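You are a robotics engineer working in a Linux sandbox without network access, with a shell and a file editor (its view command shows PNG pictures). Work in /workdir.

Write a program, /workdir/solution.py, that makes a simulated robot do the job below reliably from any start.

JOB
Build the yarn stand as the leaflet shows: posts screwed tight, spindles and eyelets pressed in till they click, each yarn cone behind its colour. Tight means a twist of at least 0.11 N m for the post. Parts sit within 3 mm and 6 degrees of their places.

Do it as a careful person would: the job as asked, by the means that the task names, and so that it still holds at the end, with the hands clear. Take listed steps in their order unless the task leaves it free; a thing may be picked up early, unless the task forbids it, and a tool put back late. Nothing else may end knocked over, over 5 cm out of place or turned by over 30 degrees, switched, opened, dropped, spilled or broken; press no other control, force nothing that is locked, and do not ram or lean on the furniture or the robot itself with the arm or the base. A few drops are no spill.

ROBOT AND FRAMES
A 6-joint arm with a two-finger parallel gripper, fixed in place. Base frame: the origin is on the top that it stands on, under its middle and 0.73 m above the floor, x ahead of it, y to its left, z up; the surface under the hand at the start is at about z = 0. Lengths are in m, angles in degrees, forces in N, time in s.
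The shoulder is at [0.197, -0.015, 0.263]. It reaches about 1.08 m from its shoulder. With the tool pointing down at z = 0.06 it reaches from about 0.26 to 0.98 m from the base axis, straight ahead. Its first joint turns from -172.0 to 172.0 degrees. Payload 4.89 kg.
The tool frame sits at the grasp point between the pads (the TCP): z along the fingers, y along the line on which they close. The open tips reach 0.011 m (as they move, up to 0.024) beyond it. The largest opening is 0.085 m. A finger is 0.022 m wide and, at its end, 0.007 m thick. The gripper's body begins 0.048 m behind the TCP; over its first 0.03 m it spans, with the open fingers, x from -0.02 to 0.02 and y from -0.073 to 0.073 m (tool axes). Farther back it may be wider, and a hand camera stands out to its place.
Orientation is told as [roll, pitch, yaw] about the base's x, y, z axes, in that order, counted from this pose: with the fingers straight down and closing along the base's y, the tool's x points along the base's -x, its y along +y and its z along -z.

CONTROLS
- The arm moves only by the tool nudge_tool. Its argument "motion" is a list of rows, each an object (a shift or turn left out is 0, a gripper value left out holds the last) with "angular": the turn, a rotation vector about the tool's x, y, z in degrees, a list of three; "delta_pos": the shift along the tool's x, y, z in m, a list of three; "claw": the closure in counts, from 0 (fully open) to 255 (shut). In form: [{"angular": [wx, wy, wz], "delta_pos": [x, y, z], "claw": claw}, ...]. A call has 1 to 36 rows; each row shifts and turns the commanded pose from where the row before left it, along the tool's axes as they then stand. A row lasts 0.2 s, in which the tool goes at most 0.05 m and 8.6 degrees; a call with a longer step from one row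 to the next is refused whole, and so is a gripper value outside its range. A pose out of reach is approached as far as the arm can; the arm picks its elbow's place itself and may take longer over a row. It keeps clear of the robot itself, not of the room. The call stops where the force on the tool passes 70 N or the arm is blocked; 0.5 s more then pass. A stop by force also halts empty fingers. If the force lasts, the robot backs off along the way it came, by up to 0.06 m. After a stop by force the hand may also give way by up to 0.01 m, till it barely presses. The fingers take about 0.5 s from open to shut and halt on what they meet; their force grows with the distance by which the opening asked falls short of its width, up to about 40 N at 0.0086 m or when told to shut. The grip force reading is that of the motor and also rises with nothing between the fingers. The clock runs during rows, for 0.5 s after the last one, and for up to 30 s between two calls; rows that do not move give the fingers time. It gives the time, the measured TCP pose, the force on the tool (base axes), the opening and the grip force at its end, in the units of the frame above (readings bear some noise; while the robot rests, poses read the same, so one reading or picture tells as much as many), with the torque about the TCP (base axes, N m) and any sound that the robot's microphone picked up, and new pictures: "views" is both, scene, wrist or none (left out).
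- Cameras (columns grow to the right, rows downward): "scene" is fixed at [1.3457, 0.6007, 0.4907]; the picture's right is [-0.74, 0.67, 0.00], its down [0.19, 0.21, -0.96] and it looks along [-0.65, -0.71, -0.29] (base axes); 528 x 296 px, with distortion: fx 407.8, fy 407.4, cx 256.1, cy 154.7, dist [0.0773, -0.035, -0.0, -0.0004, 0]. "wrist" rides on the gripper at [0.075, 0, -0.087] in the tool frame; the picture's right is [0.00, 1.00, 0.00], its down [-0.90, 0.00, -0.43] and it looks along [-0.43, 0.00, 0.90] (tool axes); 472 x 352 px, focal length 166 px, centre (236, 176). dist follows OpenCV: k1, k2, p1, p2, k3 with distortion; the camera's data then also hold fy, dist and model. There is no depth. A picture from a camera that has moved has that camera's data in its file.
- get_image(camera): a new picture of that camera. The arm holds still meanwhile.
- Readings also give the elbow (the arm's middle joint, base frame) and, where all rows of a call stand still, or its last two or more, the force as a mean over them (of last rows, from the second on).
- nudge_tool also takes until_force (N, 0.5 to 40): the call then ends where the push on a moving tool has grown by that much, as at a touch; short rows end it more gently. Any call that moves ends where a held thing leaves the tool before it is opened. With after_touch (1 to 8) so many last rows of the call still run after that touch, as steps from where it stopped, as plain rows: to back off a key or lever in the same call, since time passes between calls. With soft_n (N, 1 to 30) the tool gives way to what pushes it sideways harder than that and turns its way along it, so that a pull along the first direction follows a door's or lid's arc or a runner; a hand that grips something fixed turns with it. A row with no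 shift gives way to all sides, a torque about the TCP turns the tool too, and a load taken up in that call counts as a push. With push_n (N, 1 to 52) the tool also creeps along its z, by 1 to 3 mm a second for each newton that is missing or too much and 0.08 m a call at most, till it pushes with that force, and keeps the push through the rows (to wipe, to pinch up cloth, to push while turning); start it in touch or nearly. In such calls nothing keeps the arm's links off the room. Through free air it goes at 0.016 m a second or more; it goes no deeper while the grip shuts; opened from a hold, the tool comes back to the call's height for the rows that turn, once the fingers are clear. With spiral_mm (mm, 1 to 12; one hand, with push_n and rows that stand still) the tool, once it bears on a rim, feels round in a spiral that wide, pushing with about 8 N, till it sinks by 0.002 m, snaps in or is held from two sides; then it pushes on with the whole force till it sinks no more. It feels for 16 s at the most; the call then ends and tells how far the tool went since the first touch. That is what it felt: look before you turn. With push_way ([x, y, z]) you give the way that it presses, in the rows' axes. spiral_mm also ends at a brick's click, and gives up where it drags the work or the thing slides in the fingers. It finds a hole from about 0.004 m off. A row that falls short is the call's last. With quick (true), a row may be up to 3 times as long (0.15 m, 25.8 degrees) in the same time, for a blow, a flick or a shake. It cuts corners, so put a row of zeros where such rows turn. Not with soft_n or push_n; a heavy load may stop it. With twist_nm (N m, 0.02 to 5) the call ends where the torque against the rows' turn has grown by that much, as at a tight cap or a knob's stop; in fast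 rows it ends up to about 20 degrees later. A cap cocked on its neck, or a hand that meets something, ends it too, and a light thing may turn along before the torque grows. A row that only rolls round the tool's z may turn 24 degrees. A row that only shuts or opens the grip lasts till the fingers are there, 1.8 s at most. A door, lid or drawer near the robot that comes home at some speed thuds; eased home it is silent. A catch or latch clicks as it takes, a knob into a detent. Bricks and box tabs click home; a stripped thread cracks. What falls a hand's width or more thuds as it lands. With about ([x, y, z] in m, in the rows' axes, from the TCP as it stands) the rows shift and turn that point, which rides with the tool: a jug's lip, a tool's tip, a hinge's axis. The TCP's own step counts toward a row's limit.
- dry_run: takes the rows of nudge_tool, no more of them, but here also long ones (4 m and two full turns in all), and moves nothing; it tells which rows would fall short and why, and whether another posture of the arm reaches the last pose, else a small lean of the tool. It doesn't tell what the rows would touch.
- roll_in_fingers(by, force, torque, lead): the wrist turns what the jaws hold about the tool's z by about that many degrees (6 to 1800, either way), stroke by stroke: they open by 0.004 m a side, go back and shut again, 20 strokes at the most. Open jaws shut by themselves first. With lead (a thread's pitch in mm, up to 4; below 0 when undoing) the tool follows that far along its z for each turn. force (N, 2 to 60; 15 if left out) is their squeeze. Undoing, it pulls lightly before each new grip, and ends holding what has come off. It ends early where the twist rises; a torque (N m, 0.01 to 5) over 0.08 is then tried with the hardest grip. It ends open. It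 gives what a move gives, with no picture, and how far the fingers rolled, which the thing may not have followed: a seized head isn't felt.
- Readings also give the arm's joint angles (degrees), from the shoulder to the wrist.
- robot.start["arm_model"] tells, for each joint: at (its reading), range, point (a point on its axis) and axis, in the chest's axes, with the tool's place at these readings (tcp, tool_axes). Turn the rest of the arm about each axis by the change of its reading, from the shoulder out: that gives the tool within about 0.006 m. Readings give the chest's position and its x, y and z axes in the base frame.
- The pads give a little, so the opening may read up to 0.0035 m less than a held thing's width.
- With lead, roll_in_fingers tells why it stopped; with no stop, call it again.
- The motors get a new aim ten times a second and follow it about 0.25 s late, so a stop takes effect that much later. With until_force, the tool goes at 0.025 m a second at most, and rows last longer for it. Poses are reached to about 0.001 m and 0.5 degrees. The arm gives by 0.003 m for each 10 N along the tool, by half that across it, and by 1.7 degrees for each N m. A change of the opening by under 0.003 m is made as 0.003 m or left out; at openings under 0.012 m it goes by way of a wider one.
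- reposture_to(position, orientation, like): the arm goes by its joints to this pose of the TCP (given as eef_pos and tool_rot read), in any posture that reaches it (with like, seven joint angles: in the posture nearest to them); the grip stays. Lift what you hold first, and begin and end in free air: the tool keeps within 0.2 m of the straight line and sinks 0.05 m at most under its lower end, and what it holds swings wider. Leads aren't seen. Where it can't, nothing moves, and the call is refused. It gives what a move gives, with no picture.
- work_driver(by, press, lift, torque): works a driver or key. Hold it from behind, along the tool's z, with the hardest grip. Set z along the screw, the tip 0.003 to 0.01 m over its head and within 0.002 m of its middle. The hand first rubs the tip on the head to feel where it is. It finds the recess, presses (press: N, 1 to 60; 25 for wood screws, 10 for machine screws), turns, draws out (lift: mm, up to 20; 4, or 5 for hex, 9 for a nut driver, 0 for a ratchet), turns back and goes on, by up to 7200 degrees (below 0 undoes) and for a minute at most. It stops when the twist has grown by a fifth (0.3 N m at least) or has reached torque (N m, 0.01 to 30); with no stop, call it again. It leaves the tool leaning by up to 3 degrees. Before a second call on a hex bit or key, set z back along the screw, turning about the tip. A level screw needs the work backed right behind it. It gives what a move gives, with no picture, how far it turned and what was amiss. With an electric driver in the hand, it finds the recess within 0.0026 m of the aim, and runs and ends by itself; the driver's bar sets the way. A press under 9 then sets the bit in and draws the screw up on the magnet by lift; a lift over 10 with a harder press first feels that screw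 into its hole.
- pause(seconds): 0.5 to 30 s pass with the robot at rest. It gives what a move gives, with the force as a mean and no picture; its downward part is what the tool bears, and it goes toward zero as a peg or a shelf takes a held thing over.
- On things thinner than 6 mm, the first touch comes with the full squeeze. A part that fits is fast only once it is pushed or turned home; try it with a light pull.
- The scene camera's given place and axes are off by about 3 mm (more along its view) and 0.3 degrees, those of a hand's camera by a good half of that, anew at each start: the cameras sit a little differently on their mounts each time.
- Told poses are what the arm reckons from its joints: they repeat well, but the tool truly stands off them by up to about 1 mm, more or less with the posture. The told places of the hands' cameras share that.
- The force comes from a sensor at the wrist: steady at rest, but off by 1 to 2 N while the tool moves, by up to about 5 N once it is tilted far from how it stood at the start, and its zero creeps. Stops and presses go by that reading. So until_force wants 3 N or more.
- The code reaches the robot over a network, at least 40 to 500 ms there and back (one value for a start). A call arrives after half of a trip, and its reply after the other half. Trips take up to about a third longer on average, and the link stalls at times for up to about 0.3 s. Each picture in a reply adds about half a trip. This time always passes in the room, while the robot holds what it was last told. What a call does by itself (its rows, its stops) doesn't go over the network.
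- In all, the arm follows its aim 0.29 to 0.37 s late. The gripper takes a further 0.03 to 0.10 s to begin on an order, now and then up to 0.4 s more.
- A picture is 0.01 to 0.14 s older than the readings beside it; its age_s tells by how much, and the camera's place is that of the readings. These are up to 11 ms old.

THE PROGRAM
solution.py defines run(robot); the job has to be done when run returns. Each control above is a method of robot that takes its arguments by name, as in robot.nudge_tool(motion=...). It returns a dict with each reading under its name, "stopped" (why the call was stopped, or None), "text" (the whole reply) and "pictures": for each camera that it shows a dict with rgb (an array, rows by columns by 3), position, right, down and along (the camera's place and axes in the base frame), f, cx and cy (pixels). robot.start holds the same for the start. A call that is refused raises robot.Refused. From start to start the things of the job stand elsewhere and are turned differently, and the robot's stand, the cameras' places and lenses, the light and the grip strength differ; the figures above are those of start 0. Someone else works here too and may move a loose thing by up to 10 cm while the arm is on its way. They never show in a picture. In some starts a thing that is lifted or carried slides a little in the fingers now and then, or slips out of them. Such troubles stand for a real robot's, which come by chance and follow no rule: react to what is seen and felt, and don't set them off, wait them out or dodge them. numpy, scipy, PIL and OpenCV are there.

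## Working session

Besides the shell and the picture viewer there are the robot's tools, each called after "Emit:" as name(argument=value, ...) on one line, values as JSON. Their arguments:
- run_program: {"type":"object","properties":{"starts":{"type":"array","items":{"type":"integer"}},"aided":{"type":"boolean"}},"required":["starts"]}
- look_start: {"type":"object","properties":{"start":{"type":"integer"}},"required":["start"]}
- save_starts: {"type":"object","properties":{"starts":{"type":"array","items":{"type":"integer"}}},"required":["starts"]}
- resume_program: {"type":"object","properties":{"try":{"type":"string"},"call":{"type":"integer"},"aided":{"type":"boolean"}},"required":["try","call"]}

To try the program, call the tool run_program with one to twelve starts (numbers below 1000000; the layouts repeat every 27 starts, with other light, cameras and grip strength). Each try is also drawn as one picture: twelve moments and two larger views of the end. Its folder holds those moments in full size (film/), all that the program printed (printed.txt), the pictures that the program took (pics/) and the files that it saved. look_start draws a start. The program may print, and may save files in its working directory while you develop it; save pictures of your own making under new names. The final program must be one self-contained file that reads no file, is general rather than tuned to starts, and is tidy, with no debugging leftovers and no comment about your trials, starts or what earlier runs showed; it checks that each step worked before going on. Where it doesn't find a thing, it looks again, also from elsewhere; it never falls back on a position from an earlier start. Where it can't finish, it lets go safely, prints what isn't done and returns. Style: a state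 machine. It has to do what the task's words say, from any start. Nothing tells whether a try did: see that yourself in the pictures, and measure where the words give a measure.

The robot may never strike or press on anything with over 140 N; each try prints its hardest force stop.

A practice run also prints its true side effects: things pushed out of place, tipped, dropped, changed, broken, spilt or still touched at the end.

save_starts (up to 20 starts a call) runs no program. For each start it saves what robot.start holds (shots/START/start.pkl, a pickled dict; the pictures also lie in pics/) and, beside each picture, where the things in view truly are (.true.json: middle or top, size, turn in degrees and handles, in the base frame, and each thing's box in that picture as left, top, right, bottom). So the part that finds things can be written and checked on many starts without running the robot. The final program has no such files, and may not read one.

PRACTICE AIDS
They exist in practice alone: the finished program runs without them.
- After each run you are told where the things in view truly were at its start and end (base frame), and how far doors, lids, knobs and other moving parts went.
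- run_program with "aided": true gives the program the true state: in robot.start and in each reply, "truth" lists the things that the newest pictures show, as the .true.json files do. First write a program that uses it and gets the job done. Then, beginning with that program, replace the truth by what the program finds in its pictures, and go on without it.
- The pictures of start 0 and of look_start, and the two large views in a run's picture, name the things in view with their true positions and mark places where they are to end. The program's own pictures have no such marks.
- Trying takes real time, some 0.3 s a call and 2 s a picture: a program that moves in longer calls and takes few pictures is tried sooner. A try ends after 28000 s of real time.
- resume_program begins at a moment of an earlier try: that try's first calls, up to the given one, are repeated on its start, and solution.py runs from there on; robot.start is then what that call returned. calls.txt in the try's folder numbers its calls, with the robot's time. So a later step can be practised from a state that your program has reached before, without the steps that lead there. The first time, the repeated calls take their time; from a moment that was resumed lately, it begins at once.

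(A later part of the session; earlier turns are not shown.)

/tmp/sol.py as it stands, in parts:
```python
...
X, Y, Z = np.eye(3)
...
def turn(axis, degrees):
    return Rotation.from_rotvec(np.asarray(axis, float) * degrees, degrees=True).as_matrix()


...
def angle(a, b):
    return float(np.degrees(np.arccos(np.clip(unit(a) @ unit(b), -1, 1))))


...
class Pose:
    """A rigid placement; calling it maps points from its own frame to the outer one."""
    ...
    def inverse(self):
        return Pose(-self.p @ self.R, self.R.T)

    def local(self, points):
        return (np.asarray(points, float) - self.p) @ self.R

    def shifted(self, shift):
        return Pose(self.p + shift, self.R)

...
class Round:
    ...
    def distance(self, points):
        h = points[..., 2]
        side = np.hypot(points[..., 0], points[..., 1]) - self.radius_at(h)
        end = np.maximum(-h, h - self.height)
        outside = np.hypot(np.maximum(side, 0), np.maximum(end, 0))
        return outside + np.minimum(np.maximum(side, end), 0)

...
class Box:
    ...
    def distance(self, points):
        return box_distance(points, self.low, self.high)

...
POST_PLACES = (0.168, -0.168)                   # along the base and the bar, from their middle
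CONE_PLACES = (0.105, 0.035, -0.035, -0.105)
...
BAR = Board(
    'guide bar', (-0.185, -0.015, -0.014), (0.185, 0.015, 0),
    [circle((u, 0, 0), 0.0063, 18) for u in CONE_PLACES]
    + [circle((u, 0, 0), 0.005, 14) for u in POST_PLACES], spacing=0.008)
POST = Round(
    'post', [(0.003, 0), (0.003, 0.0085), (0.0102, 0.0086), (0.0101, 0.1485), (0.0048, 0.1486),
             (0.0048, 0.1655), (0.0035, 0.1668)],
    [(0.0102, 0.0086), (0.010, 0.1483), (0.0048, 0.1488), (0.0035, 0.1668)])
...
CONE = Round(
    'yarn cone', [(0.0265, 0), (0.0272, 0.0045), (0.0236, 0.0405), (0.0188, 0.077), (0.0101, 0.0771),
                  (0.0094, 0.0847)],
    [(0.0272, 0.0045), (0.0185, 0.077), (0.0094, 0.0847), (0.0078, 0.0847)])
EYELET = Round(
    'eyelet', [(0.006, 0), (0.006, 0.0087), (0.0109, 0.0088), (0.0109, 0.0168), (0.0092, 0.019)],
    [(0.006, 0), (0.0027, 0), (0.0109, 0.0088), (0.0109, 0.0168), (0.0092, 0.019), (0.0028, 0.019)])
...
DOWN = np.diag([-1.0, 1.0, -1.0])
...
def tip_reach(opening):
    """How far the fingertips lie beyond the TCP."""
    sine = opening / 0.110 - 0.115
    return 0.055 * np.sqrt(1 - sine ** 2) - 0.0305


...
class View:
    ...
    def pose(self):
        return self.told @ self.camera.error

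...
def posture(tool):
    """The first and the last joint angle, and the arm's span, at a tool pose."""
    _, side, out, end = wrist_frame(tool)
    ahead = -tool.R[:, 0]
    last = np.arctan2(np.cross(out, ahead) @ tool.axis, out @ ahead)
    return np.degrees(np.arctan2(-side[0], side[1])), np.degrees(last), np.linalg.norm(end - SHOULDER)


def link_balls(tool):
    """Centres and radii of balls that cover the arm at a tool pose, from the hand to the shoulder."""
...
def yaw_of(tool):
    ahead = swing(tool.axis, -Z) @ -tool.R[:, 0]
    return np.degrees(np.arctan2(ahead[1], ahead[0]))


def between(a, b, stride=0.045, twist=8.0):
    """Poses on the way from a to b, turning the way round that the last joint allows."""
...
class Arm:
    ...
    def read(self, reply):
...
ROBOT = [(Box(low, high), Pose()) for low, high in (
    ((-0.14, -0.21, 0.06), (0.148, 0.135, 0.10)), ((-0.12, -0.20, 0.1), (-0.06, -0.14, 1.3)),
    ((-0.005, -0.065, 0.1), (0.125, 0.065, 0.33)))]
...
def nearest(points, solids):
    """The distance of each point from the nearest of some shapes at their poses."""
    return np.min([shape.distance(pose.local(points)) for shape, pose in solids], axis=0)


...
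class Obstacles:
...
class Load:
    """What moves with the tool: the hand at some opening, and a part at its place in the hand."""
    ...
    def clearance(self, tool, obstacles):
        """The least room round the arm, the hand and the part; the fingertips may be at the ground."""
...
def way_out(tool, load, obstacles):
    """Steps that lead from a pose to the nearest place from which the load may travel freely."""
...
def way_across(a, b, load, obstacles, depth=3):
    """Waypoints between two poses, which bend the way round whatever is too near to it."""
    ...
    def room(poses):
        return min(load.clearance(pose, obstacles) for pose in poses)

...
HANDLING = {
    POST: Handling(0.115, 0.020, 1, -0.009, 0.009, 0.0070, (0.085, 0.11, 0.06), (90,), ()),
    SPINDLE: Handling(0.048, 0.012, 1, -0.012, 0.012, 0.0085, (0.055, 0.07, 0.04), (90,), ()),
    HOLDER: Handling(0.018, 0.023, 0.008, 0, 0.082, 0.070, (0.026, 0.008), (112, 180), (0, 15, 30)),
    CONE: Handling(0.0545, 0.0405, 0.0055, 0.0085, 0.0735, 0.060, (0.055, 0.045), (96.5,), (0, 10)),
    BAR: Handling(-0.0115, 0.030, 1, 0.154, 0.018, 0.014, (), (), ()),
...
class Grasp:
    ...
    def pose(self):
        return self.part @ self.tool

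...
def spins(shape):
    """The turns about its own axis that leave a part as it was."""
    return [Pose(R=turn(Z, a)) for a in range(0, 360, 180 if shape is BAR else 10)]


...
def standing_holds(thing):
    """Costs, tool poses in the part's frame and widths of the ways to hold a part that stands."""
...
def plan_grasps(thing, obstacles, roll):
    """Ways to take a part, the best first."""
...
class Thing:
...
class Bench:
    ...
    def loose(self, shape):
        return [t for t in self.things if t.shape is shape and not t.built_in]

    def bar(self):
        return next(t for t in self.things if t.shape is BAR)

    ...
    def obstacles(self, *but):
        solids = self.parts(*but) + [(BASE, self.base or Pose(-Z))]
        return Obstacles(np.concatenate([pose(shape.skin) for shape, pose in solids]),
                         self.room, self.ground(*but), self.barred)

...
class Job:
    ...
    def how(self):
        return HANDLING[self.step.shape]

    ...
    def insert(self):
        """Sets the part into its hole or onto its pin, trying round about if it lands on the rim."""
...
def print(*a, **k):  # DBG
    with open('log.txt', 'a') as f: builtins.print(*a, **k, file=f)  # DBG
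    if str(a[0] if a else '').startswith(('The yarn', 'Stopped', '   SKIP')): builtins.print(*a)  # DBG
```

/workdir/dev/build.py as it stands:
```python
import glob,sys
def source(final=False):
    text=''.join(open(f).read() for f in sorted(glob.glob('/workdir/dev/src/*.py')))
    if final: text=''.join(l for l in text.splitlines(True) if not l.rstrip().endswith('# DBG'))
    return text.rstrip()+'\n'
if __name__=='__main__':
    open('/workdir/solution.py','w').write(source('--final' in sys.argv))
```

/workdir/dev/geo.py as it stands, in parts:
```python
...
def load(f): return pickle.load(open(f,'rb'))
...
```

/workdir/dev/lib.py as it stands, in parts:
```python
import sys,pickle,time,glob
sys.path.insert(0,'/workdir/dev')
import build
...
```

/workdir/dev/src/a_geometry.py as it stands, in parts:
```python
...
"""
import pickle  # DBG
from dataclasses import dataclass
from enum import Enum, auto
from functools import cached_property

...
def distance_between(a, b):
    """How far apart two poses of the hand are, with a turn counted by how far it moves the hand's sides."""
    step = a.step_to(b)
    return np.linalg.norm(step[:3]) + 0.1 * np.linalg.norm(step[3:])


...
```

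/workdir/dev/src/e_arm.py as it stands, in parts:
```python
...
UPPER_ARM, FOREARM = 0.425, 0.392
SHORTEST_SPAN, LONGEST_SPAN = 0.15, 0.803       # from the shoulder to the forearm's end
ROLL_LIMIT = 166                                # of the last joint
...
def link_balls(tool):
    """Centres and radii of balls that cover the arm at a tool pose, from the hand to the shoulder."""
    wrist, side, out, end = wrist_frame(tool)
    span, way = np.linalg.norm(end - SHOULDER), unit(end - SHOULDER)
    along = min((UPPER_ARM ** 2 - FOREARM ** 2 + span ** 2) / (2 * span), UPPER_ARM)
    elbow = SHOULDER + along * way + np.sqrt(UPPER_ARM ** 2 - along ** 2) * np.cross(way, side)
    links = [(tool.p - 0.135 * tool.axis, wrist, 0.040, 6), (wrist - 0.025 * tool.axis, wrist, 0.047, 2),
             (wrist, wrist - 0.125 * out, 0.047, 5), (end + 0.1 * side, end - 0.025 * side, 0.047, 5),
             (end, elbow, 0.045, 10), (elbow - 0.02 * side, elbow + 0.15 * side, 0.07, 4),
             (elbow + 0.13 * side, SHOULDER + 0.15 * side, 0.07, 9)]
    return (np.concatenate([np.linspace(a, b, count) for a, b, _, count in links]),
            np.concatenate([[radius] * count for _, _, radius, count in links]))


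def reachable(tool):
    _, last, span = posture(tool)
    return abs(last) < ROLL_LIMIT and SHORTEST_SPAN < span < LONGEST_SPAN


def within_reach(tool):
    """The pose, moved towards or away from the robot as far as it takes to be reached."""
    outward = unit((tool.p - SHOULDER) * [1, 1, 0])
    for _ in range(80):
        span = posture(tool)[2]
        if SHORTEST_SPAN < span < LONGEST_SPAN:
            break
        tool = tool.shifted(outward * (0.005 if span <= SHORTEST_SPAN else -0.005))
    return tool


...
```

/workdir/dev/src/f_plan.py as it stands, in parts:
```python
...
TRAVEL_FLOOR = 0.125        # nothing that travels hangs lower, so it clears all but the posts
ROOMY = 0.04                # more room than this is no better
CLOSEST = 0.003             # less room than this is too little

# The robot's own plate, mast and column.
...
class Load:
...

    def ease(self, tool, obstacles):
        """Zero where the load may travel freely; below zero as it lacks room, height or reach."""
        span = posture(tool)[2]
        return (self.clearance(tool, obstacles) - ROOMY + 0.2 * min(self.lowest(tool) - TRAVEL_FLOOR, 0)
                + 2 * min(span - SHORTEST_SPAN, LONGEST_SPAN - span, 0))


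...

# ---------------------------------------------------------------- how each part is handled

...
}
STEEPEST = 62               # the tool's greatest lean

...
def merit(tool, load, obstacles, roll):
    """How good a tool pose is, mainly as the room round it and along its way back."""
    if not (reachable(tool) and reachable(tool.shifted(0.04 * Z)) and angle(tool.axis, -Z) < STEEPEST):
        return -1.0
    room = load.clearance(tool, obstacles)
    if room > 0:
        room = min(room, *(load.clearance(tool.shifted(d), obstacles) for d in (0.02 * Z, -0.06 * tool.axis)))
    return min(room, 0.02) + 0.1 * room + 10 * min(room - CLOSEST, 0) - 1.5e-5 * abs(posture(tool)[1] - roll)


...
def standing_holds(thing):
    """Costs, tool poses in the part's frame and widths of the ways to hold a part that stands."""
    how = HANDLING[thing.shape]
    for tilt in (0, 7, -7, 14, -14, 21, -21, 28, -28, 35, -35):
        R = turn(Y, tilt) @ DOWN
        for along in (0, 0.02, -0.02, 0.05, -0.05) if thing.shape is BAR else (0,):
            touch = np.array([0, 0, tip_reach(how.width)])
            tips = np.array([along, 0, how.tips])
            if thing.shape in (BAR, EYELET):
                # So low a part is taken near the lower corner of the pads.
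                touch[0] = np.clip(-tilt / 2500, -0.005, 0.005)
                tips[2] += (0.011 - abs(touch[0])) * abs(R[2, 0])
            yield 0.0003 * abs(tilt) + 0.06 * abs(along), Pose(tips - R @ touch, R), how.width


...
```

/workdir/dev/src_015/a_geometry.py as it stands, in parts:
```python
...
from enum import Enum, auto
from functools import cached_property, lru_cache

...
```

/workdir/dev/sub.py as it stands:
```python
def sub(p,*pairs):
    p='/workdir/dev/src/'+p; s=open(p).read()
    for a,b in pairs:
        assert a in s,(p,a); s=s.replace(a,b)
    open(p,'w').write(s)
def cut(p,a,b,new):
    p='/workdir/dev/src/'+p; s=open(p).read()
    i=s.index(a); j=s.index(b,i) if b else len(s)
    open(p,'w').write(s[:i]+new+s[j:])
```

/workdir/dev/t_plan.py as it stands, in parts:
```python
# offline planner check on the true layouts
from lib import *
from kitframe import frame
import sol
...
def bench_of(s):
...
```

```bash
cd /workdir/dev; cat > /tmp/dbg.py <<'E'
import sys; sys.path.insert(0,'/workdir/dev')
import t_plan, lib
from lib import *
import sol
orig=sol.plan_route
def pr(start,goal,load,ob):
    r=orig(start,goal,load,ob)
    if r is None:
        out,into=way_out(start,load,ob),way_out(goal,load,ob)[::-1]
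        wa=way_across(out[-1],into[0],load,ob)
        route=out[1:]
        for w in wa+into[:1]: route+=between((route or out)[-1],w)
        route+=into
        print('FAIL out',len(out),'into',len(into),'via',len(wa))
        kit=ob.room[0][1]
        c=[load.clearance(p,ob) for p in route]; i=int(np.argmin(c))
        for j in sorted({0,max(i-2,0),i,min(i+2,len(c)-1),len(c)-1}):
            p=route[j]; print('  ',j,kit.local(p.p).round(3),p.p.round(2),'yaw %.0f roll %.0f'%(yaw_of(p),posture(p)[1]),'%.3f'%c[j],'robot only %.3f'%load.clearance(p,Obstacles(np.ones((1,3))*5,[],ob.ground,[])))
    return r
lib.plan_route=pr
src=open('/workdir/dev/t_plan.py').read()
exec(src.replace('from lib import *','from lib import *\nplan_route=pr'))
E
python /tmp/dbg.py 2 6 9 10 17
```

```text
FAIL out 4 into 2 via 3
   0 [-0.094 -0.011  0.135] [ 0.5  -0.34  0.13] yaw -40 roll -12 0.023 robot only 0.040
   6 [0.076 0.02  0.182] [ 0.67 -0.31  0.18] yaw -27 roll -11 0.040 robot only 0.040
   8 [0.156 0.039 0.195] [ 0.75 -0.29  0.19] yaw -24 roll -10 0.009 robot only 0.040
   10 [0.231 0.06  0.223] [ 0.82 -0.27  0.22] yaw -23 roll -6 0.040 robot only 0.040
   15 [0.24  0.04  0.137] [ 0.83 -0.29  0.14] yaw -20 roll -10 0.028 robot only 0.040
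2 12s rows 562 yarn c v22 t0 sp9 pl19 r-1000/26; yarn c v19 t14 sp9 pl23 r34/27
FAIL out 4 into 3 via 3
   0 [0.035 0.    0.14 ] [ 0.62 -0.33  0.14] yaw 40 roll -82 0.018 robot only 0.040
   6 [-0.107  0.031  0.205] [ 0.48 -0.3   0.21] yaw 25 roll -75 0.040 robot only 0.040
   8 [-0.185  0.003  0.209] [ 0.41 -0.33  0.21] yaw 22 roll -82 0.009 robot only 0.040
   10 [-0.231 -0.006  0.185] [ 0.36 -0.33  0.18] yaw 19 roll -84 0.040 robot only 0.040
   17 [-0.366  0.048  0.093] [ 0.22 -0.28  0.09] yaw 0 roll -84 0.028 robot only 0.040
6 12s rows 557 cone h v24 t0 sp9 pl24 r-1000/30; yarn c v19 t14 sp9 pl23 r34/27
FAIL out 4 into 4 via 3
   0 [-0.035  0.     0.14 ] [ 0.5  -0.28  0.14] yaw -140 roll 93 0.018 robot only 0.040
   3 [-0.072 -0.002  0.198] [ 0.47 -0.28  0.2 ] yaw -145 roll 94 0.040 robot only 0.040
   5 [-0.145 -0.007  0.212] [ 0.4  -0.29  0.21] yaw -154 roll 95 0.006 robot only 0.040
   7 [-0.218 -0.012  0.226] [ 0.32 -0.29  0.23] yaw -163 roll 95 0.040 robot only 0.040
   26 [-0.429  0.01   0.083] [ 0.11 -0.27  0.08] yaw 110 roll 153 0.026 robot only 0.026
9 12s rows 551 cone h v12 t21 sp9 pl12 r-1000/30
FAIL out 4 into 4 via 3
   0 [-0.035  0.     0.14 ] [ 0.5  -0.33  0.14] yaw 0 roll -50 0.018 robot only 0.040
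   4 [-0.11  -0.009  0.182] [ 0.43 -0.34  0.18] yaw -10 roll -48 0.040 robot only 0.040
   6 [-0.144  0.005  0.178] [ 0.4  -0.32  0.18] yaw -14 roll -47 0.005 robot only 0.040
   8 [-0.223  0.014  0.176] [ 0.32 -0.32  0.18] yaw -16 roll -53 0.040 robot only 0.040
   16 [-0.415 -0.009  0.086] [ 0.13 -0.34  0.09] yaw -40 roll -57 0.028 robot only 0.033
10 12s rows 571 cone h v21 t7 sp9 pl13 r-1000/30
FAIL out 1 into 2 via 3
   0 [-0.146  0.226  0.08 ] [0.32 0.17 0.08] yaw -153 roll 161 -0.002 robot only -0.002
   2 [-0.108  0.188  0.147] [0.37 0.17 0.15] yaw -153 roll 159 0.040 robot only 0.040
   12 [0.    0.    0.244] [0.58 0.11 0.24] yaw -135 roll 133 0.030 robot only 0.040
17 12s rows 594 spindl v18 t14 sp9 pl14 r28/30; cone h v20 t14 sp9 pl21 r15/30; cone h v12 t21 sp9 pl12 r19/30; guide  v22 t0 sp9 pl40 r40/-1000
```

```bash
cd /workdir/dev; cat > /tmp/dbg2.py <<'E'
import sys; sys.path.insert(0,'/workdir/dev')
from t_plan import *
for s in (17,25):
  b=bench_of(s); th=b.bar(); b.things=[th]
  print(th.pose([(-.185,0,0),(.185,0,0)]).round(3), b.base.local(th.pose([(-.185,0,0),(.185,0,0)])).round(3))
  G=plan_grasps(th,b.obstacles(th),0); g=G[0]; print([(round(x.value,4),round(angle(x.pose.axis,-Z)),round(x.opening,4),x.tool.p.round(3)[0]) for x in G[:6]])
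  load=Load(g.width,BAR,g.tool.inverse()); ob=b.obstacles(th)
  for dz in (0,.02,.045,.07,.095,.12,.15,.18):
    tool=g.pose.shifted(dz*Z); balls,radii=link_balls(tool); part=tool@load.grip
    d=BAR.distance(part.local(balls))-radii
    print(dz,'clear %.3f'%load.clearance(tool,ob),'robot %.3f'%nearest(tool(load.front),ROBOT).min(),'pts %.3f'%BAR.distance(part.local(ob.points)).min(),'balls %.3f'%d[6:].min(),np.argmin(d[6:])+6,'span %.3f'%posture(tool)[2])
E
python /tmp/dbg2.py
```

```text
[[0.454 0.255 0.014]
 [0.124 0.087 0.014]] [[ 0.011  0.188 -0.016]
 [-0.341  0.303 -0.016]]
[(np.float64(0.0229), 0, 0.05, np.float64(0.0)), (np.float64(0.0208), 0, 0.05, np.float64(0.0))]
0 clear 0.032 robot 0.046 pts 0.107 balls 0.196 40 span 0.153
0.02 clear 0.026 robot 0.026 pts 0.107 balls 0.177 40 span 0.155
0.045 clear 0.001 robot 0.001 pts 0.108 balls 0.154 40 span 0.161
0.07 clear -0.016 robot -0.016 pts 0.114 balls 0.132 40 span 0.170
0.095 clear -0.005 robot -0.005 pts 0.125 balls 0.110 40 span 0.183
0.12 clear 0.013 robot 0.013 pts 0.140 balls 0.089 40 span 0.197
0.15 clear 0.013 robot 0.013 pts 0.161 balls 0.066 40 span 0.218
0.18 clear 0.013 robot 0.013 pts 0.184 balls 0.046 40 span 0.240
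[[ 0.787 -0.23   0.022]
 [ 0.417 -0.23   0.022]] [[ 0.147  0.099 -0.008]
 [-0.223  0.099 -0.008]]
[(np.float64(-0.0115), 14, 0.041, np.float64(0.001)), (np.float64(-0.0116), 21, 0.041, np.float64(-0.024)), (np.float64(-0.013), 21, 0.041, np.float64(0.024)), (np.float64(-0.0132), 14, 0.041, np.float64(-0.001)), (np.float64(-0.014), 14, 0.041, np.float64(0.019)), (np.float64(-0.0141), 21, 0.041, np.float64(0.046))]
0 clear 0.004 robot 0.272 pts 0.017 balls 0.202 7 span 0.533
0.02 clear 0.009 robot 0.270 pts 0.017 balls 0.202 7 span 0.534
0.045 clear 0.027 robot 0.269 pts 0.029 balls 0.202 7 span 0.537
0.07 clear 0.040 robot 0.269 pts 0.051 balls 0.202 7 span 0.541
0.095 clear 0.040 robot 0.269 pts 0.075 balls 0.202 7 span 0.546
0.12 clear 0.040 robot 0.271 pts 0.099 balls 0.202 7 span 0.552
0.15 clear 0.040 robot 0.275 pts 0.129 balls 0.202 7 span 0.561
0.18 clear 0.040 robot 0.283 pts 0.159 balls 0.202 7 span 0.572
```

```bash
cd /workdir/dev; python - <<'E'
from sub import *
cut('f_plan.py',"    def ease(self, tool, obstacles):","# ---------------------------------------------------------------- how each part",'''
SIDESTEPS = [(i, j, k) for i in (-1, 0, 1) for j in (-1, 0, 1) for k in (0, 1) if i or j or k]


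def way_out(tool, load, obstacles, step=0.02):
    """The shortest and roomiest steps from a pose to a place where the load may travel freely."""
    @lru_cache(maxsize=None)
    def room_at(node):
        pose = tool.shifted(step * np.array(node))
        return load.clearance(pose, obstacles) if overreach(pose) <= overreach(tool) else -1

    least, lowest = min(room_at((0, 0, 0)) - 0.002, 0.012), load.lowest(tool)
    queue, done = [(0, 0, [(0, 0, 0)])], set()
    while queue and len(done) < 400:
        _, cost, way = heapq.heappop(queue)
        here = way[-1]
        if room_at(here) > FREE and lowest + step * here[2] > TRAVEL_FLOOR:
            return [tool.shifted(step * np.array(node)) for node in way]
        if here in done:
            continue
        done.add(here)
        for sidestep in SIDESTEPS:
            node = tuple(a + b for a, b in zip(here, sidestep))
            if node not in done and room_at(node) > least:
                lack = max(FREE - room_at(node), 0)
                further = cost + step * np.linalg.norm(sidestep) + 20 * lack ** 2 + 0.3 * lack
                left = max(TRAVEL_FLOOR - lowest - step * node[2], 0) + lack
                heapq.heappush(queue, (further + 1.5 * left, further, way + [node]))
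    return [tool]


def way_across(a, b, load, obstacles):
    """Waypoints from one free pose to another, over or round whatever is in between."""
    def tightest(waypoints):
        poses = [pose for p, q in zip(waypoints, waypoints[1:]) for pose in between(p, q, 0.015, 6)]
        return min(((load.clearance(pose, obstacles), pose) for pose in poses), key=lambda t: t[0])

    options = []
    for height in (0, 0.17, 0.215, 0.26, 0.31):
        left, right = (within_reach(p.shifted(max(height - load.lowest(p), 0) * Z)) for p in (a, b))
        way = [a, left, right, b]
        room, pose = tightest(way)
        if room < FREE - 0.005 and height > 0.2:
            way.insert(2, way_out(pose, load, obstacles)[-1])
            room = tightest(way)[0]
        options.append((room, way))
        if room > FREE - 0.005:
            break
    return max(options, key=lambda option: option[0])


def plan_route(start, goal, load, obstacles):
    """Poses, one for each row, from the start to the goal; None if there is no safe way."""
    least = min(load.clearance(start, obstacles) - 0.002, load.clearance(goal, obstacles) - 0.002, 0.012)
    if distance_between(start, goal) < 0.045:
        direct = between(start, goal, 0.02)
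        if min(load.clearance(pose, obstacles) for pose in direct) > least:
            return direct
    out, into = way_out(start, load, obstacles), way_out(goal, load, obstacles)[::-1]
    room, waypoints = way_across(out[-1], into[0], load, obstacles)
    route = straightened(out)[1:]
    for a, b in zip(waypoints, waypoints[1:]):
        if distance_between(a, b) > 0.001:
            route += route[-1:] + between(a, b)
    print('   route %d+%d rows of %d, room %.3f ends %.3f' % (len(out), len(into), len(route), room, least))  # DBG
    return route + straightened(into) if room > least else None


def straightened(steps):
    """The same way in fewer rows: two like steps become one, though not near its ends."""
    kept, skipped = steps[:1], True
    for before, here, after in zip(steps, steps[1:], steps[2:-1]):
        skipped = not skipped and np.allclose(before.p + after.p, 2 * here.p) and \\
            np.linalg.norm(after.p - before.p) < 0.045
        kept += [] if skipped else [here]
    return kept + steps[max(len(steps) - 2, 1):]


''')
sub('f_plan.py',("ROOMY = 0.04                # more room than this is no better\n","ROOMY = 0.04                # more room than this is no better\nFREE = 0.032                # room enough to travel at speed\n"),
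("""        for along in (0, 0.02, -0.02, 0.05, -0.05) if thing.shape is BAR else (0,):
            touch = np.array([0, 0, tip_reach(how.width)])
            tips = np.array([along, 0, how.tips])""","""        for along, higher in BAR_HOLDS if thing.shape is BAR else BAR_HOLDS[:1]:
            touch = np.array([0, 0, tip_reach(how.width)])
            tips = np.array([along, 0, how.tips + higher])"""),
("0.06 * abs(along), Pose","0.06 * abs(along) + higher, Pose"),
("STEEPEST = 62 ","BAR_HOLDS = [(along, higher) for along in (0, 0.02, -0.02, 0.05, -0.05) for higher in (0, 0.003)]\nSTEEPEST = 62 "))
sub('a_geometry.py',("import pickle  # DBG\n","import heapq\nimport pickle  # DBG\n"),("import cached_property","import cached_property, lru_cache"))
cut('e_arm.py',"def reachable(tool):","def within_reach",'''def overreach(tool):
    """By how much a pose is too far from the shoulder, or too near to it."""
    span = posture(tool)[2]
    return max(span - LONGEST_SPAN, SHORTEST_SPAN - span, 0)


def reachable(tool):
    return abs(posture(tool)[1]) < ROLL_LIMIT and not overreach(tool)


''')
E
export OMP_NUM_THREADS=1; (python t_plan.py $(seq 0 13) > /tmp/p1.txt 2>&1 &  python t_plan.py $(seq 14 26) > /tmp/p2.txt 2>&1; wait); cat /tmp/p1.txt /tmp/p2.txt | sed 's/yarn c v[12][0-9] t[0-9]* sp9 pl[0-9]* r[23][0-9]\/[23][0-9];*//g'
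```

```text
0 11s rows 648 
1 11s rows 707 
2 10s rows 632 
3 10s rows 671 cone h v15 t14 sp9 pl18 r16/30;   eyelet v18 t14 sp9 pl9 r29/30
4 10s rows 612 cone h v1 t21 sp9 pl12 r12/26;   eyelet v18 t14 sp9 pl9 r29/27; NOGRASP eyelet [ 0.345  0.117 -0.02 ]
5 10s rows 692   eyelet v18 t14 sp9 pl9 r29/30
6 10s rows 626 
7 10s rows 629 
8 10s rows 634 cone h v18 t14 sp9 pl21 r16/28; 
9 10s rows 628 cone h v12 t21 sp9 pl12 r16/30
10 10s rows 636 
11 10s rows 708 
12 10s rows 616 
13 10s rows 616 
14 10s rows 695 
15 11s rows 697 cone h v15 t21 sp9 pl12 r16/30; 
16 10s rows 713 cone h v15 t21 sp9 pl12 r16/30; cone h v17 t21 sp9 pl4 r16/27; 
17 10s rows 656 spindl v18 t14 sp9 pl14 r28/37; cone h v20 t14 sp9 pl21 r16/27; cone h v12 t21 sp9 pl12 r17/30
18 10s rows 673   eyelet v18 t14 sp9 pl9 r29/30
19 10s rows 648 
20 10s rows 640 cone h v16 t21 sp9 pl12 r17/29; 
21 10s rows 633 
22 10s rows 687 
23 8s rows 546 
24 10s rows 677 cone h v15 t21 sp9 pl12 r16/28;   eyelet v18 t14 sp9 pl9 r29/30
25 14s rows 691 cone h v17 t14 sp9 pl21 r16/28;   guide  v-4 t0 sp5 pl40 r40/30; eyelet v18 t14 sp9 pl9 r29/30
26 10s rows 695 cone h v17 t14 sp9 pl5 r16/30; 
```

```bash
cd /workdir/dev; cat > /tmp/dbg3.py <<'E'
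import sys; sys.path.insert(0,'/workdir/dev')
from t_plan import *
b=bench_of(4); th=b.loose(EYELET)[3]; print(th.pose.p); ob=b.obstacles(th)
for cost,tool,width in standing_holds(th):
    best=[]
    for spin in spins(EYELET):
        pose=th.pose@spin; g=Grasp(pose,tool,width,.042); load,shut=Load(.042),Load(width)
        tips=np.concatenate([g.pose(load.tips),g.pose(shut.tips)]); sunk=max(.0014-nearest(tips,ob.ground).min(),0)
        g.tool=tool.shifted(sunk*pose.R[2]); middle=pose(g.pinch*Z[None]); deep=middle[0,2]-tips[:,2].min()-sunk
        best.append((round(posture(g.pose.shifted(.04*Z))[2],3),round(posture(g.pose)[1]),round(deep,4),round(sunk,4),round(load.clearance(g.pose,ob),3),round(tips[:,2].min()+sunk,4)))
    print(round(angle(tool.axis,-Z)),np.sign(tool.R[0,2]),np.array(sorted(best)[0]))
E
python /tmp/dbg3.py; grep -A12 "FIND eyelet" ../runs/015_start4/log.txt | grep -E "grasp value|gripped|TROUBLE|!" | cut -c1-150 | head -20
```

```text
[ 0.865  -0.5988  0.0102]
0 0.0 [   0.897  -174.        0.008     0.       -0.001     0.0208]
7 -1.0 [   0.867  -174.        0.0093    0.       -0.004     0.0208]
7 1.0 [  0.867  -15.       0.0093   0.       0.004    0.0208]
14 -1.0 [  0.838  165.       0.0104   0.      -0.002    0.0208]
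14 1.0 [  0.838  -15.       0.0104   0.      -0.002    0.0208]
21 -1.0 [  0.81   165.       0.0114   0.      -0.008    0.0208]
21 1.0 [  0.81   -15.       0.0114   0.      -0.008    0.0208]
28 -1.0 [  0.784  166.       0.0122   0.      -0.011    0.0208]
28 1.0 [  0.784  -14.       0.0122   0.      -0.011    0.0208]
35 -1.0 [  0.763  166.       0.0129   0.      -0.01     0.0208]
35 1.0 [  0.763  -14.       0.0129   0.      -0.01     0.0208]
   grasp value 0.0223 tilt 0 op 0.042 roll -4 span 0.776
   grasp value 0.0230 tilt 0 op 0.042 roll 6 span 0.767
   grasp value 0.0224 tilt 0 op 0.042 roll 6 span 0.775
   gripped 0.0221 49.8 [ 0.81 -0.33  0.6 ] [0.08 0.07 0.  ]
   grasp value 0.0202 tilt 7 op 0.042 roll -4 span 0.784
   gripped 0.0221 49.6 [ 1.55 -0.32  1.05] [ 0.08  0.21 -0.03]
   grasp value 0.0173 tilt 14 op 0.042 roll 16 span 0.799
   gripped 0.0000 39.6 [-1.31  1.28  8.52] [ 0.15  0.26 -0.06]
   TROUBLE the fingers did not close on the eyelet
   grasp value 0.0179 tilt 14 op 0.042 roll 16 span 0.797
   gripped 0.0000 39.5 [-0.41 -1.03  9.37] [ 0.25  0.33 -0.05]
   TROUBLE the fingers did not close on the eyelet
   grasp value 0.0178 tilt 14 op 0.042 roll 16 span 0.797
   gripped 0.0000 40.1 [0.62 0.52 9.41] [ 0.21  0.29 -0.04]
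   TROUBLE the fingers did not close on the eyelet
   grasp value 0.0178 tilt 14 op 0.042 roll 16 span 0.798
   gripped 0.0000 40.0 [-0.09  0.91  9.63] [ 0.19  0.35 -0.07]
   TROUBLE the fingers did not close on the eyelet
   grasp value 0.0178 tilt 14 op 0.042 roll 16 span 0.797
   gripped 0.0000 40.0 [0.34 1.48 9.49] [ 0.14  0.21 -0.05]
```

```bash
cd /workdir/dev; sed -i 's/np.clip(-tilt \/ 2500, -0.005, 0.005)/np.clip(-tilt \/ 2500, -0.007, 0.007)/' src/f_plan.py; sed -i 's/print(th.pose.p); ob=/b.things=[th]; ob=/' /tmp/dbg3.py; echo 'G=plan_grasps(th,ob,0); print([(round(x.value,4),round(angle(x.pose.axis,-Z))) for x in G[:4]])' >> /tmp/dbg3.py; python /tmp/dbg3.py; python t_plan.py 4
```

```text
0 0.0 [   0.897  -174.        0.008     0.        0.04      0.0208]
7 -1.0 [   0.867  -174.        0.0093    0.        0.04      0.0208]
7 1.0 [  0.867  -15.       0.0093   0.       0.04     0.0208]
14 -1.0 [  0.839  165.       0.0104   0.       0.04     0.0208]
14 1.0 [  0.839  -15.       0.0104   0.       0.04     0.0208]
21 -1.0 [  0.811  176.       0.0114   0.       0.04     0.0208]
21 1.0 [ 0.811  -4.      0.0114  0.      0.04    0.0208]
28 -1.0 [  0.786  166.       0.0122   0.       0.04     0.0208]
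28 1.0 [  0.786  -14.       0.0122   0.       0.04     0.0208]
35 -1.0 [  0.765  166.       0.0129   0.       0.04     0.0208]
35 1.0 [  0.765  -14.       0.0129   0.       0.036    0.0208]
[(np.float64(0.0134), 28), (np.float64(0.0133), 28), (np.float64(0.0131), 28), (np.float64(0.0131), 28)]
4 10s rows 612 cone h v1 t21 sp9 pl12 r12/26; yarn c v16 t21 sp9 pl36 r30/27; yarn c v18 t21 sp9 pl33 r29/26; eyelet v18 t14 sp9 pl8 r29/27; NOGRASP eyelet [ 0.345  0.117 -0.02 ]
```

```bash
cd /workdir/dev; cat > /tmp/dbg3.py <<'E'
import sys; sys.path.insert(0,'/workdir/dev')
from t_plan import *
b=bench_of(4); th=b.loose(EYELET)[3]
b.things=[th]+[Thing(sh,Pose((u,0,HANDLING[sh].seat)),'',True) for sh,us in ((POST,POST_PLACES),(CONE,CONE_PLACES),(BAR,(0,)),(EYELET,CONE_PLACES[:3])) for u in us]
ob=b.obstacles(th)
for cost,tool,width in standing_holds(th):
    best=[]
    for spin in spins(EYELET):
        pose=th.pose@spin; g=Grasp(pose,tool,width,.042); load=Load(.042)
        if posture(g.pose)[2]>.81: continue
        balls,radii=link_balls(g.pose); d=(cdist(ob.points,balls)-radii).min(axis=0)
        best.append((round(load.clearance(g.pose,ob),3),round(posture(g.pose)[2],3),round(posture(g.pose.shifted(.04*Z))[2],3),round(posture(g.pose)[1]),np.argmin(d),d.min().round(3),*b.base.local(balls[np.argmin(d)]).round(3)))
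    if best: print(round(angle(tool.axis,-Z)),np.sign(tool.R[0,2]),np.array(sorted(best)[::-1][:3]))
E
python /tmp/dbg3.py
```

```text
28 -1.0 [[ -0.005   0.807   0.806 134.     13.     -0.005   0.165   0.014   0.198]
 [ -0.01    0.797   0.796 145.     14.     -0.01    0.152  -0.003   0.193]
 [ -0.012   0.791   0.79  155.     14.     -0.012   0.144   0.013   0.188]]
28 1.0 [[ -0.005   0.807   0.806 -46.     13.     -0.005   0.165   0.014   0.198]
 [ -0.01    0.797   0.796 -35.     14.     -0.01    0.152  -0.003   0.193]
 [ -0.012   0.791   0.79  -25.     14.     -0.012   0.144   0.013   0.188]]
35 -1.0 [[  -0.017    0.806    0.804 -144.      17.      -0.017    0.153    0.041    0.169]
 [  -0.024    0.805    0.804  123.      12.      -0.024    0.143    0.011    0.176]
 [  -0.032    0.79     0.788  135.      12.      -0.032    0.127    0.025    0.165]]
35 1.0 [[ -0.017   0.806   0.804  36.     17.     -0.017   0.153   0.041   0.169]
 [ -0.024   0.805   0.804 -57.     12.     -0.024   0.143   0.011   0.176]
 [ -0.032   0.79    0.788 -45.     12.     -0.032   0.127   0.025   0.165]]
```

```bash
cd /workdir/dev; cat > /tmp/dbg3.py <<'E'
import sys; sys.path.insert(0,'/workdir/dev')
from t_plan import *
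for when in ('end','start'):
  b=bench_of(4); th=b.loose(EYELET)[3]
  if when=='end': b.things=[th]+[Thing(sh,Pose((u,0,HANDLING[sh].seat)),'',True) for sh,us in ((POST,POST_PLACES),(CONE,CONE_PLACES),(BAR,(0,)),(EYELET,CONE_PLACES[:3])) for u in us]
  ob=b.obstacles(th); print(when)
  for tilt in (19,21,23,25,28,31):
    R=turn(Y,tilt)@DOWN; touch=np.array([-.007,0,tip_reach(.022)]); tool=Pose(np.array([0,0,.0106+.004*abs(R[2,0])])-R@touch,R)
    best=[]
    for a in range(0,360,5):
        pose=th.pose@Pose(R=turn(Z,a))@tool; load=Load(.033)
        if posture(pose)[2]>.816: continue
        balls,radii=link_balls(pose); d=(cdist(ob.points,balls)-radii).min(axis=0)
        best.append((round(load.clearance(pose,ob),3),round(posture(pose)[2],3),round(posture(pose)[1]),np.argmin(d),d.min().round(3)))
    print(tilt,' '.join(str(x[:3]) for x in sorted(best)[::-1][:4]).replace('np.float64','').replace('(',' ').replace(')',''))
E
python /tmp/dbg3.py; grep -h "dry run" ../runs/01[45]_*/log.txt | cut -c1-260 | sort | uniq -c | sort -rn | head -5
```

```text
end
19 
21   0.006,  0.814, 155   0.005,  0.813, 160   0.004,  0.812, 176   0.004,  0.812, 165
23   0.004,  0.813, 144   0.003,  0.81, 150   0.001,  0.807, 155   -0.001,  0.813, -164
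25   0.003,  0.815, 134   0.0,  0.81, 139   -0.002,  0.806, 145   -0.003,  0.803, 150
28   -0.003,  0.813, 128   -0.005,  0.807, 134   -0.007,  0.802, 139   -0.01,  0.797, 145
31   -0.01,  0.813, 123   -0.013,  0.813, -144   -0.014,  0.806, 129   -0.015,  0.799, 134
start
19 
21   -0.001,  0.814, 155   -0.001,  0.814, -174   -0.002,  0.813, -179   -0.004,  0.813, 160
23   0.003,  0.813, -164   0.002,  0.813, 144   0.001,  0.81, -169   -0.001,  0.807, -174
25   0.007,  0.815, 134   0.006,  0.815, -154   0.004,  0.81, 139   0.004,  0.81, -159
28   0.012,  0.813, -149   0.007,  0.807, -154   0.005,  0.813, 128   0.004,  0.802, -159
31   0.014,  0.806, -149   0.013,  0.813, -144   0.009,  0.8, -154   0.005,  0.794, -159
      2    dry run would fall short: row 4, 5 (row 4: the arm would meet the robot's body; short by 0.015 m and 3.0 degrees; no clear posture reaches the last pose from here; it does with the tool turned by [-7.0, 13.0, 0.0] degrees about the base axes)
      2    dry run would fall short: row 4, 5 (row 4: the arm would meet the robot's body; short by 0.015 m and 3.0 degrees; no clear posture reaches the last pose from here; it does with the tool turned by [-5.0, 14.0, 0.0] degrees about the base axes)
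      2    dry run would fall short: row 4, 5 (row 4: the arm would meet the robot's body; short by 0.015 m and 3.0 degrees; no clear posture reaches the last pose from here; it does with the tool turned by [-3.0, 15.0, 0.0] degrees about the base axes)
      2    dry run would fall short: row 4, 5 (row 4: the arm would meet the robot's body; short by 0.015 m and 3.0 degrees; no clear posture reaches the last pose from here; it does with the tool turned by [-10.0, 11.0, 0.0] degrees about the base axes)
      2    dry run would fall short: row 4, 5 (row 4: the arm would meet the robot's body; short by 0.015 m and 2.0 degrees; no clear posture reaches the last pose from here; it does with the tool turned by [-6.0, 14.0, 0.0] degrees about the base axes)
```

```bash
cd /workdir/dev; python - <<'E'
from sub import *
sub('e_arm.py',("0.15, 0.803 ","0.15, 0.809 "),
("""    links = [(tool.p - 0.135 * tool.axis, wrist, 0.040, 6), (wrist - 0.025 * tool.axis, wrist, 0.047, 2),
             (wrist, wrist - 0.125 * out, 0.047, 5), (end + 0.1 * side, end - 0.025 * side, 0.047, 5),""",
"""    links = [(tool.p - 0.135 * tool.axis, wrist, 0.040, 6), (wrist - 0.025 * tool.axis, wrist, 0.043, 2),
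             (wrist, wrist - 0.125 * out, 0.043, 5), (end + 0.1 * side, end - 0.025 * side, 0.045, 5),"""))
sub('f_plan.py',("for tilt in (0, 7, -7, 14, -14, 21, -21, 28, -28, 35, -35):","for tilt in (0, 7, -7, 14, -14, 19, -19, 23, -23, 28, -28, 35, -35):"),
("reachable(tool.shifted(0.04 * Z))","reachable(tool.shifted(0.02 * Z))"),
("""    return min(room, 0.02) + 0.1 * room + 10 * min(room - CLOSEST, 0) - 1.5e-5 * abs(posture(tool)[1] - roll)""",
"""    _, last, span = posture(tool)
    return (min(room, 0.02) + 0.1 * room + 10 * min(room - CLOSEST, 0)
            - 0.2 * max(span - 0.785, 0) - 1.5e-5 * abs(last - roll))"""))
E
python t_plan.py 4 5 17; python - <<'E'
import re,glob
for f in sorted(glob.glob('/workdir/runs/015_*/log.txt'))[:0]: pass
import collections
c=collections.Counter()
for f in glob.glob('/workdir/runs/015_*/log.txt'):
    for l in open(f):
        m=re.match(r'   ! [\d.]+ (.*?) (None|stopped.*)$',l)
        if m: c[(m.group(1)[:40],re.sub(r'[\d.]+','#',m.group(2))[:130])]+=1
for k,v in c.most_common(): print(v,k)
E
```

```text
4 12s rows 657 cone h v2 t23 sp9 pl11 r17/25; yarn c v14 t19 sp9 pl36 r30/27; yarn c v16 t14 sp9 pl23 r28/26; eyelet v15 t14 sp9 pl8 r29/29; eyelet v-9 t23 sp9 pl11 r30/31
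5 11s rows 737 yarn c v18 t14 sp9 pl40 r31/30; yarn c v13 t19 sp9 pl32 r35/27; eyelet v17 t14 sp9 pl8 r29/30
17 11s rows 657 spindl v19 t14 sp9 pl14 r28/37; cone h v20 t14 sp9 pl21 r16/27; cone h v13 t23 sp9 pl11 r17/30
80 ('snap', 'None')
22 ('None', 'stopped in row #: the force on the tool passed its limit at # N (the readings are from after the stop); the commanded pose is now ')
9 ('None', 'stopped in row #: the arm was blocked; the commanded pose is now the measured one')
5 ('thud', 'stopped in row #: the held thing left the tool; the commanded pose is now the measured one')
4 ('None', 'stopped in row #: the held thing left the tool; the commanded pose is now the measured one')
2 ('None', 'stopped in row #: the arm was blocked (hand on something outside); the commanded pose is now the measured one')
1 ('thud', "stopped in row #: the force on the tool changed by as much as was asked; the commanded pose now lies on the row's line, as far alo")
```

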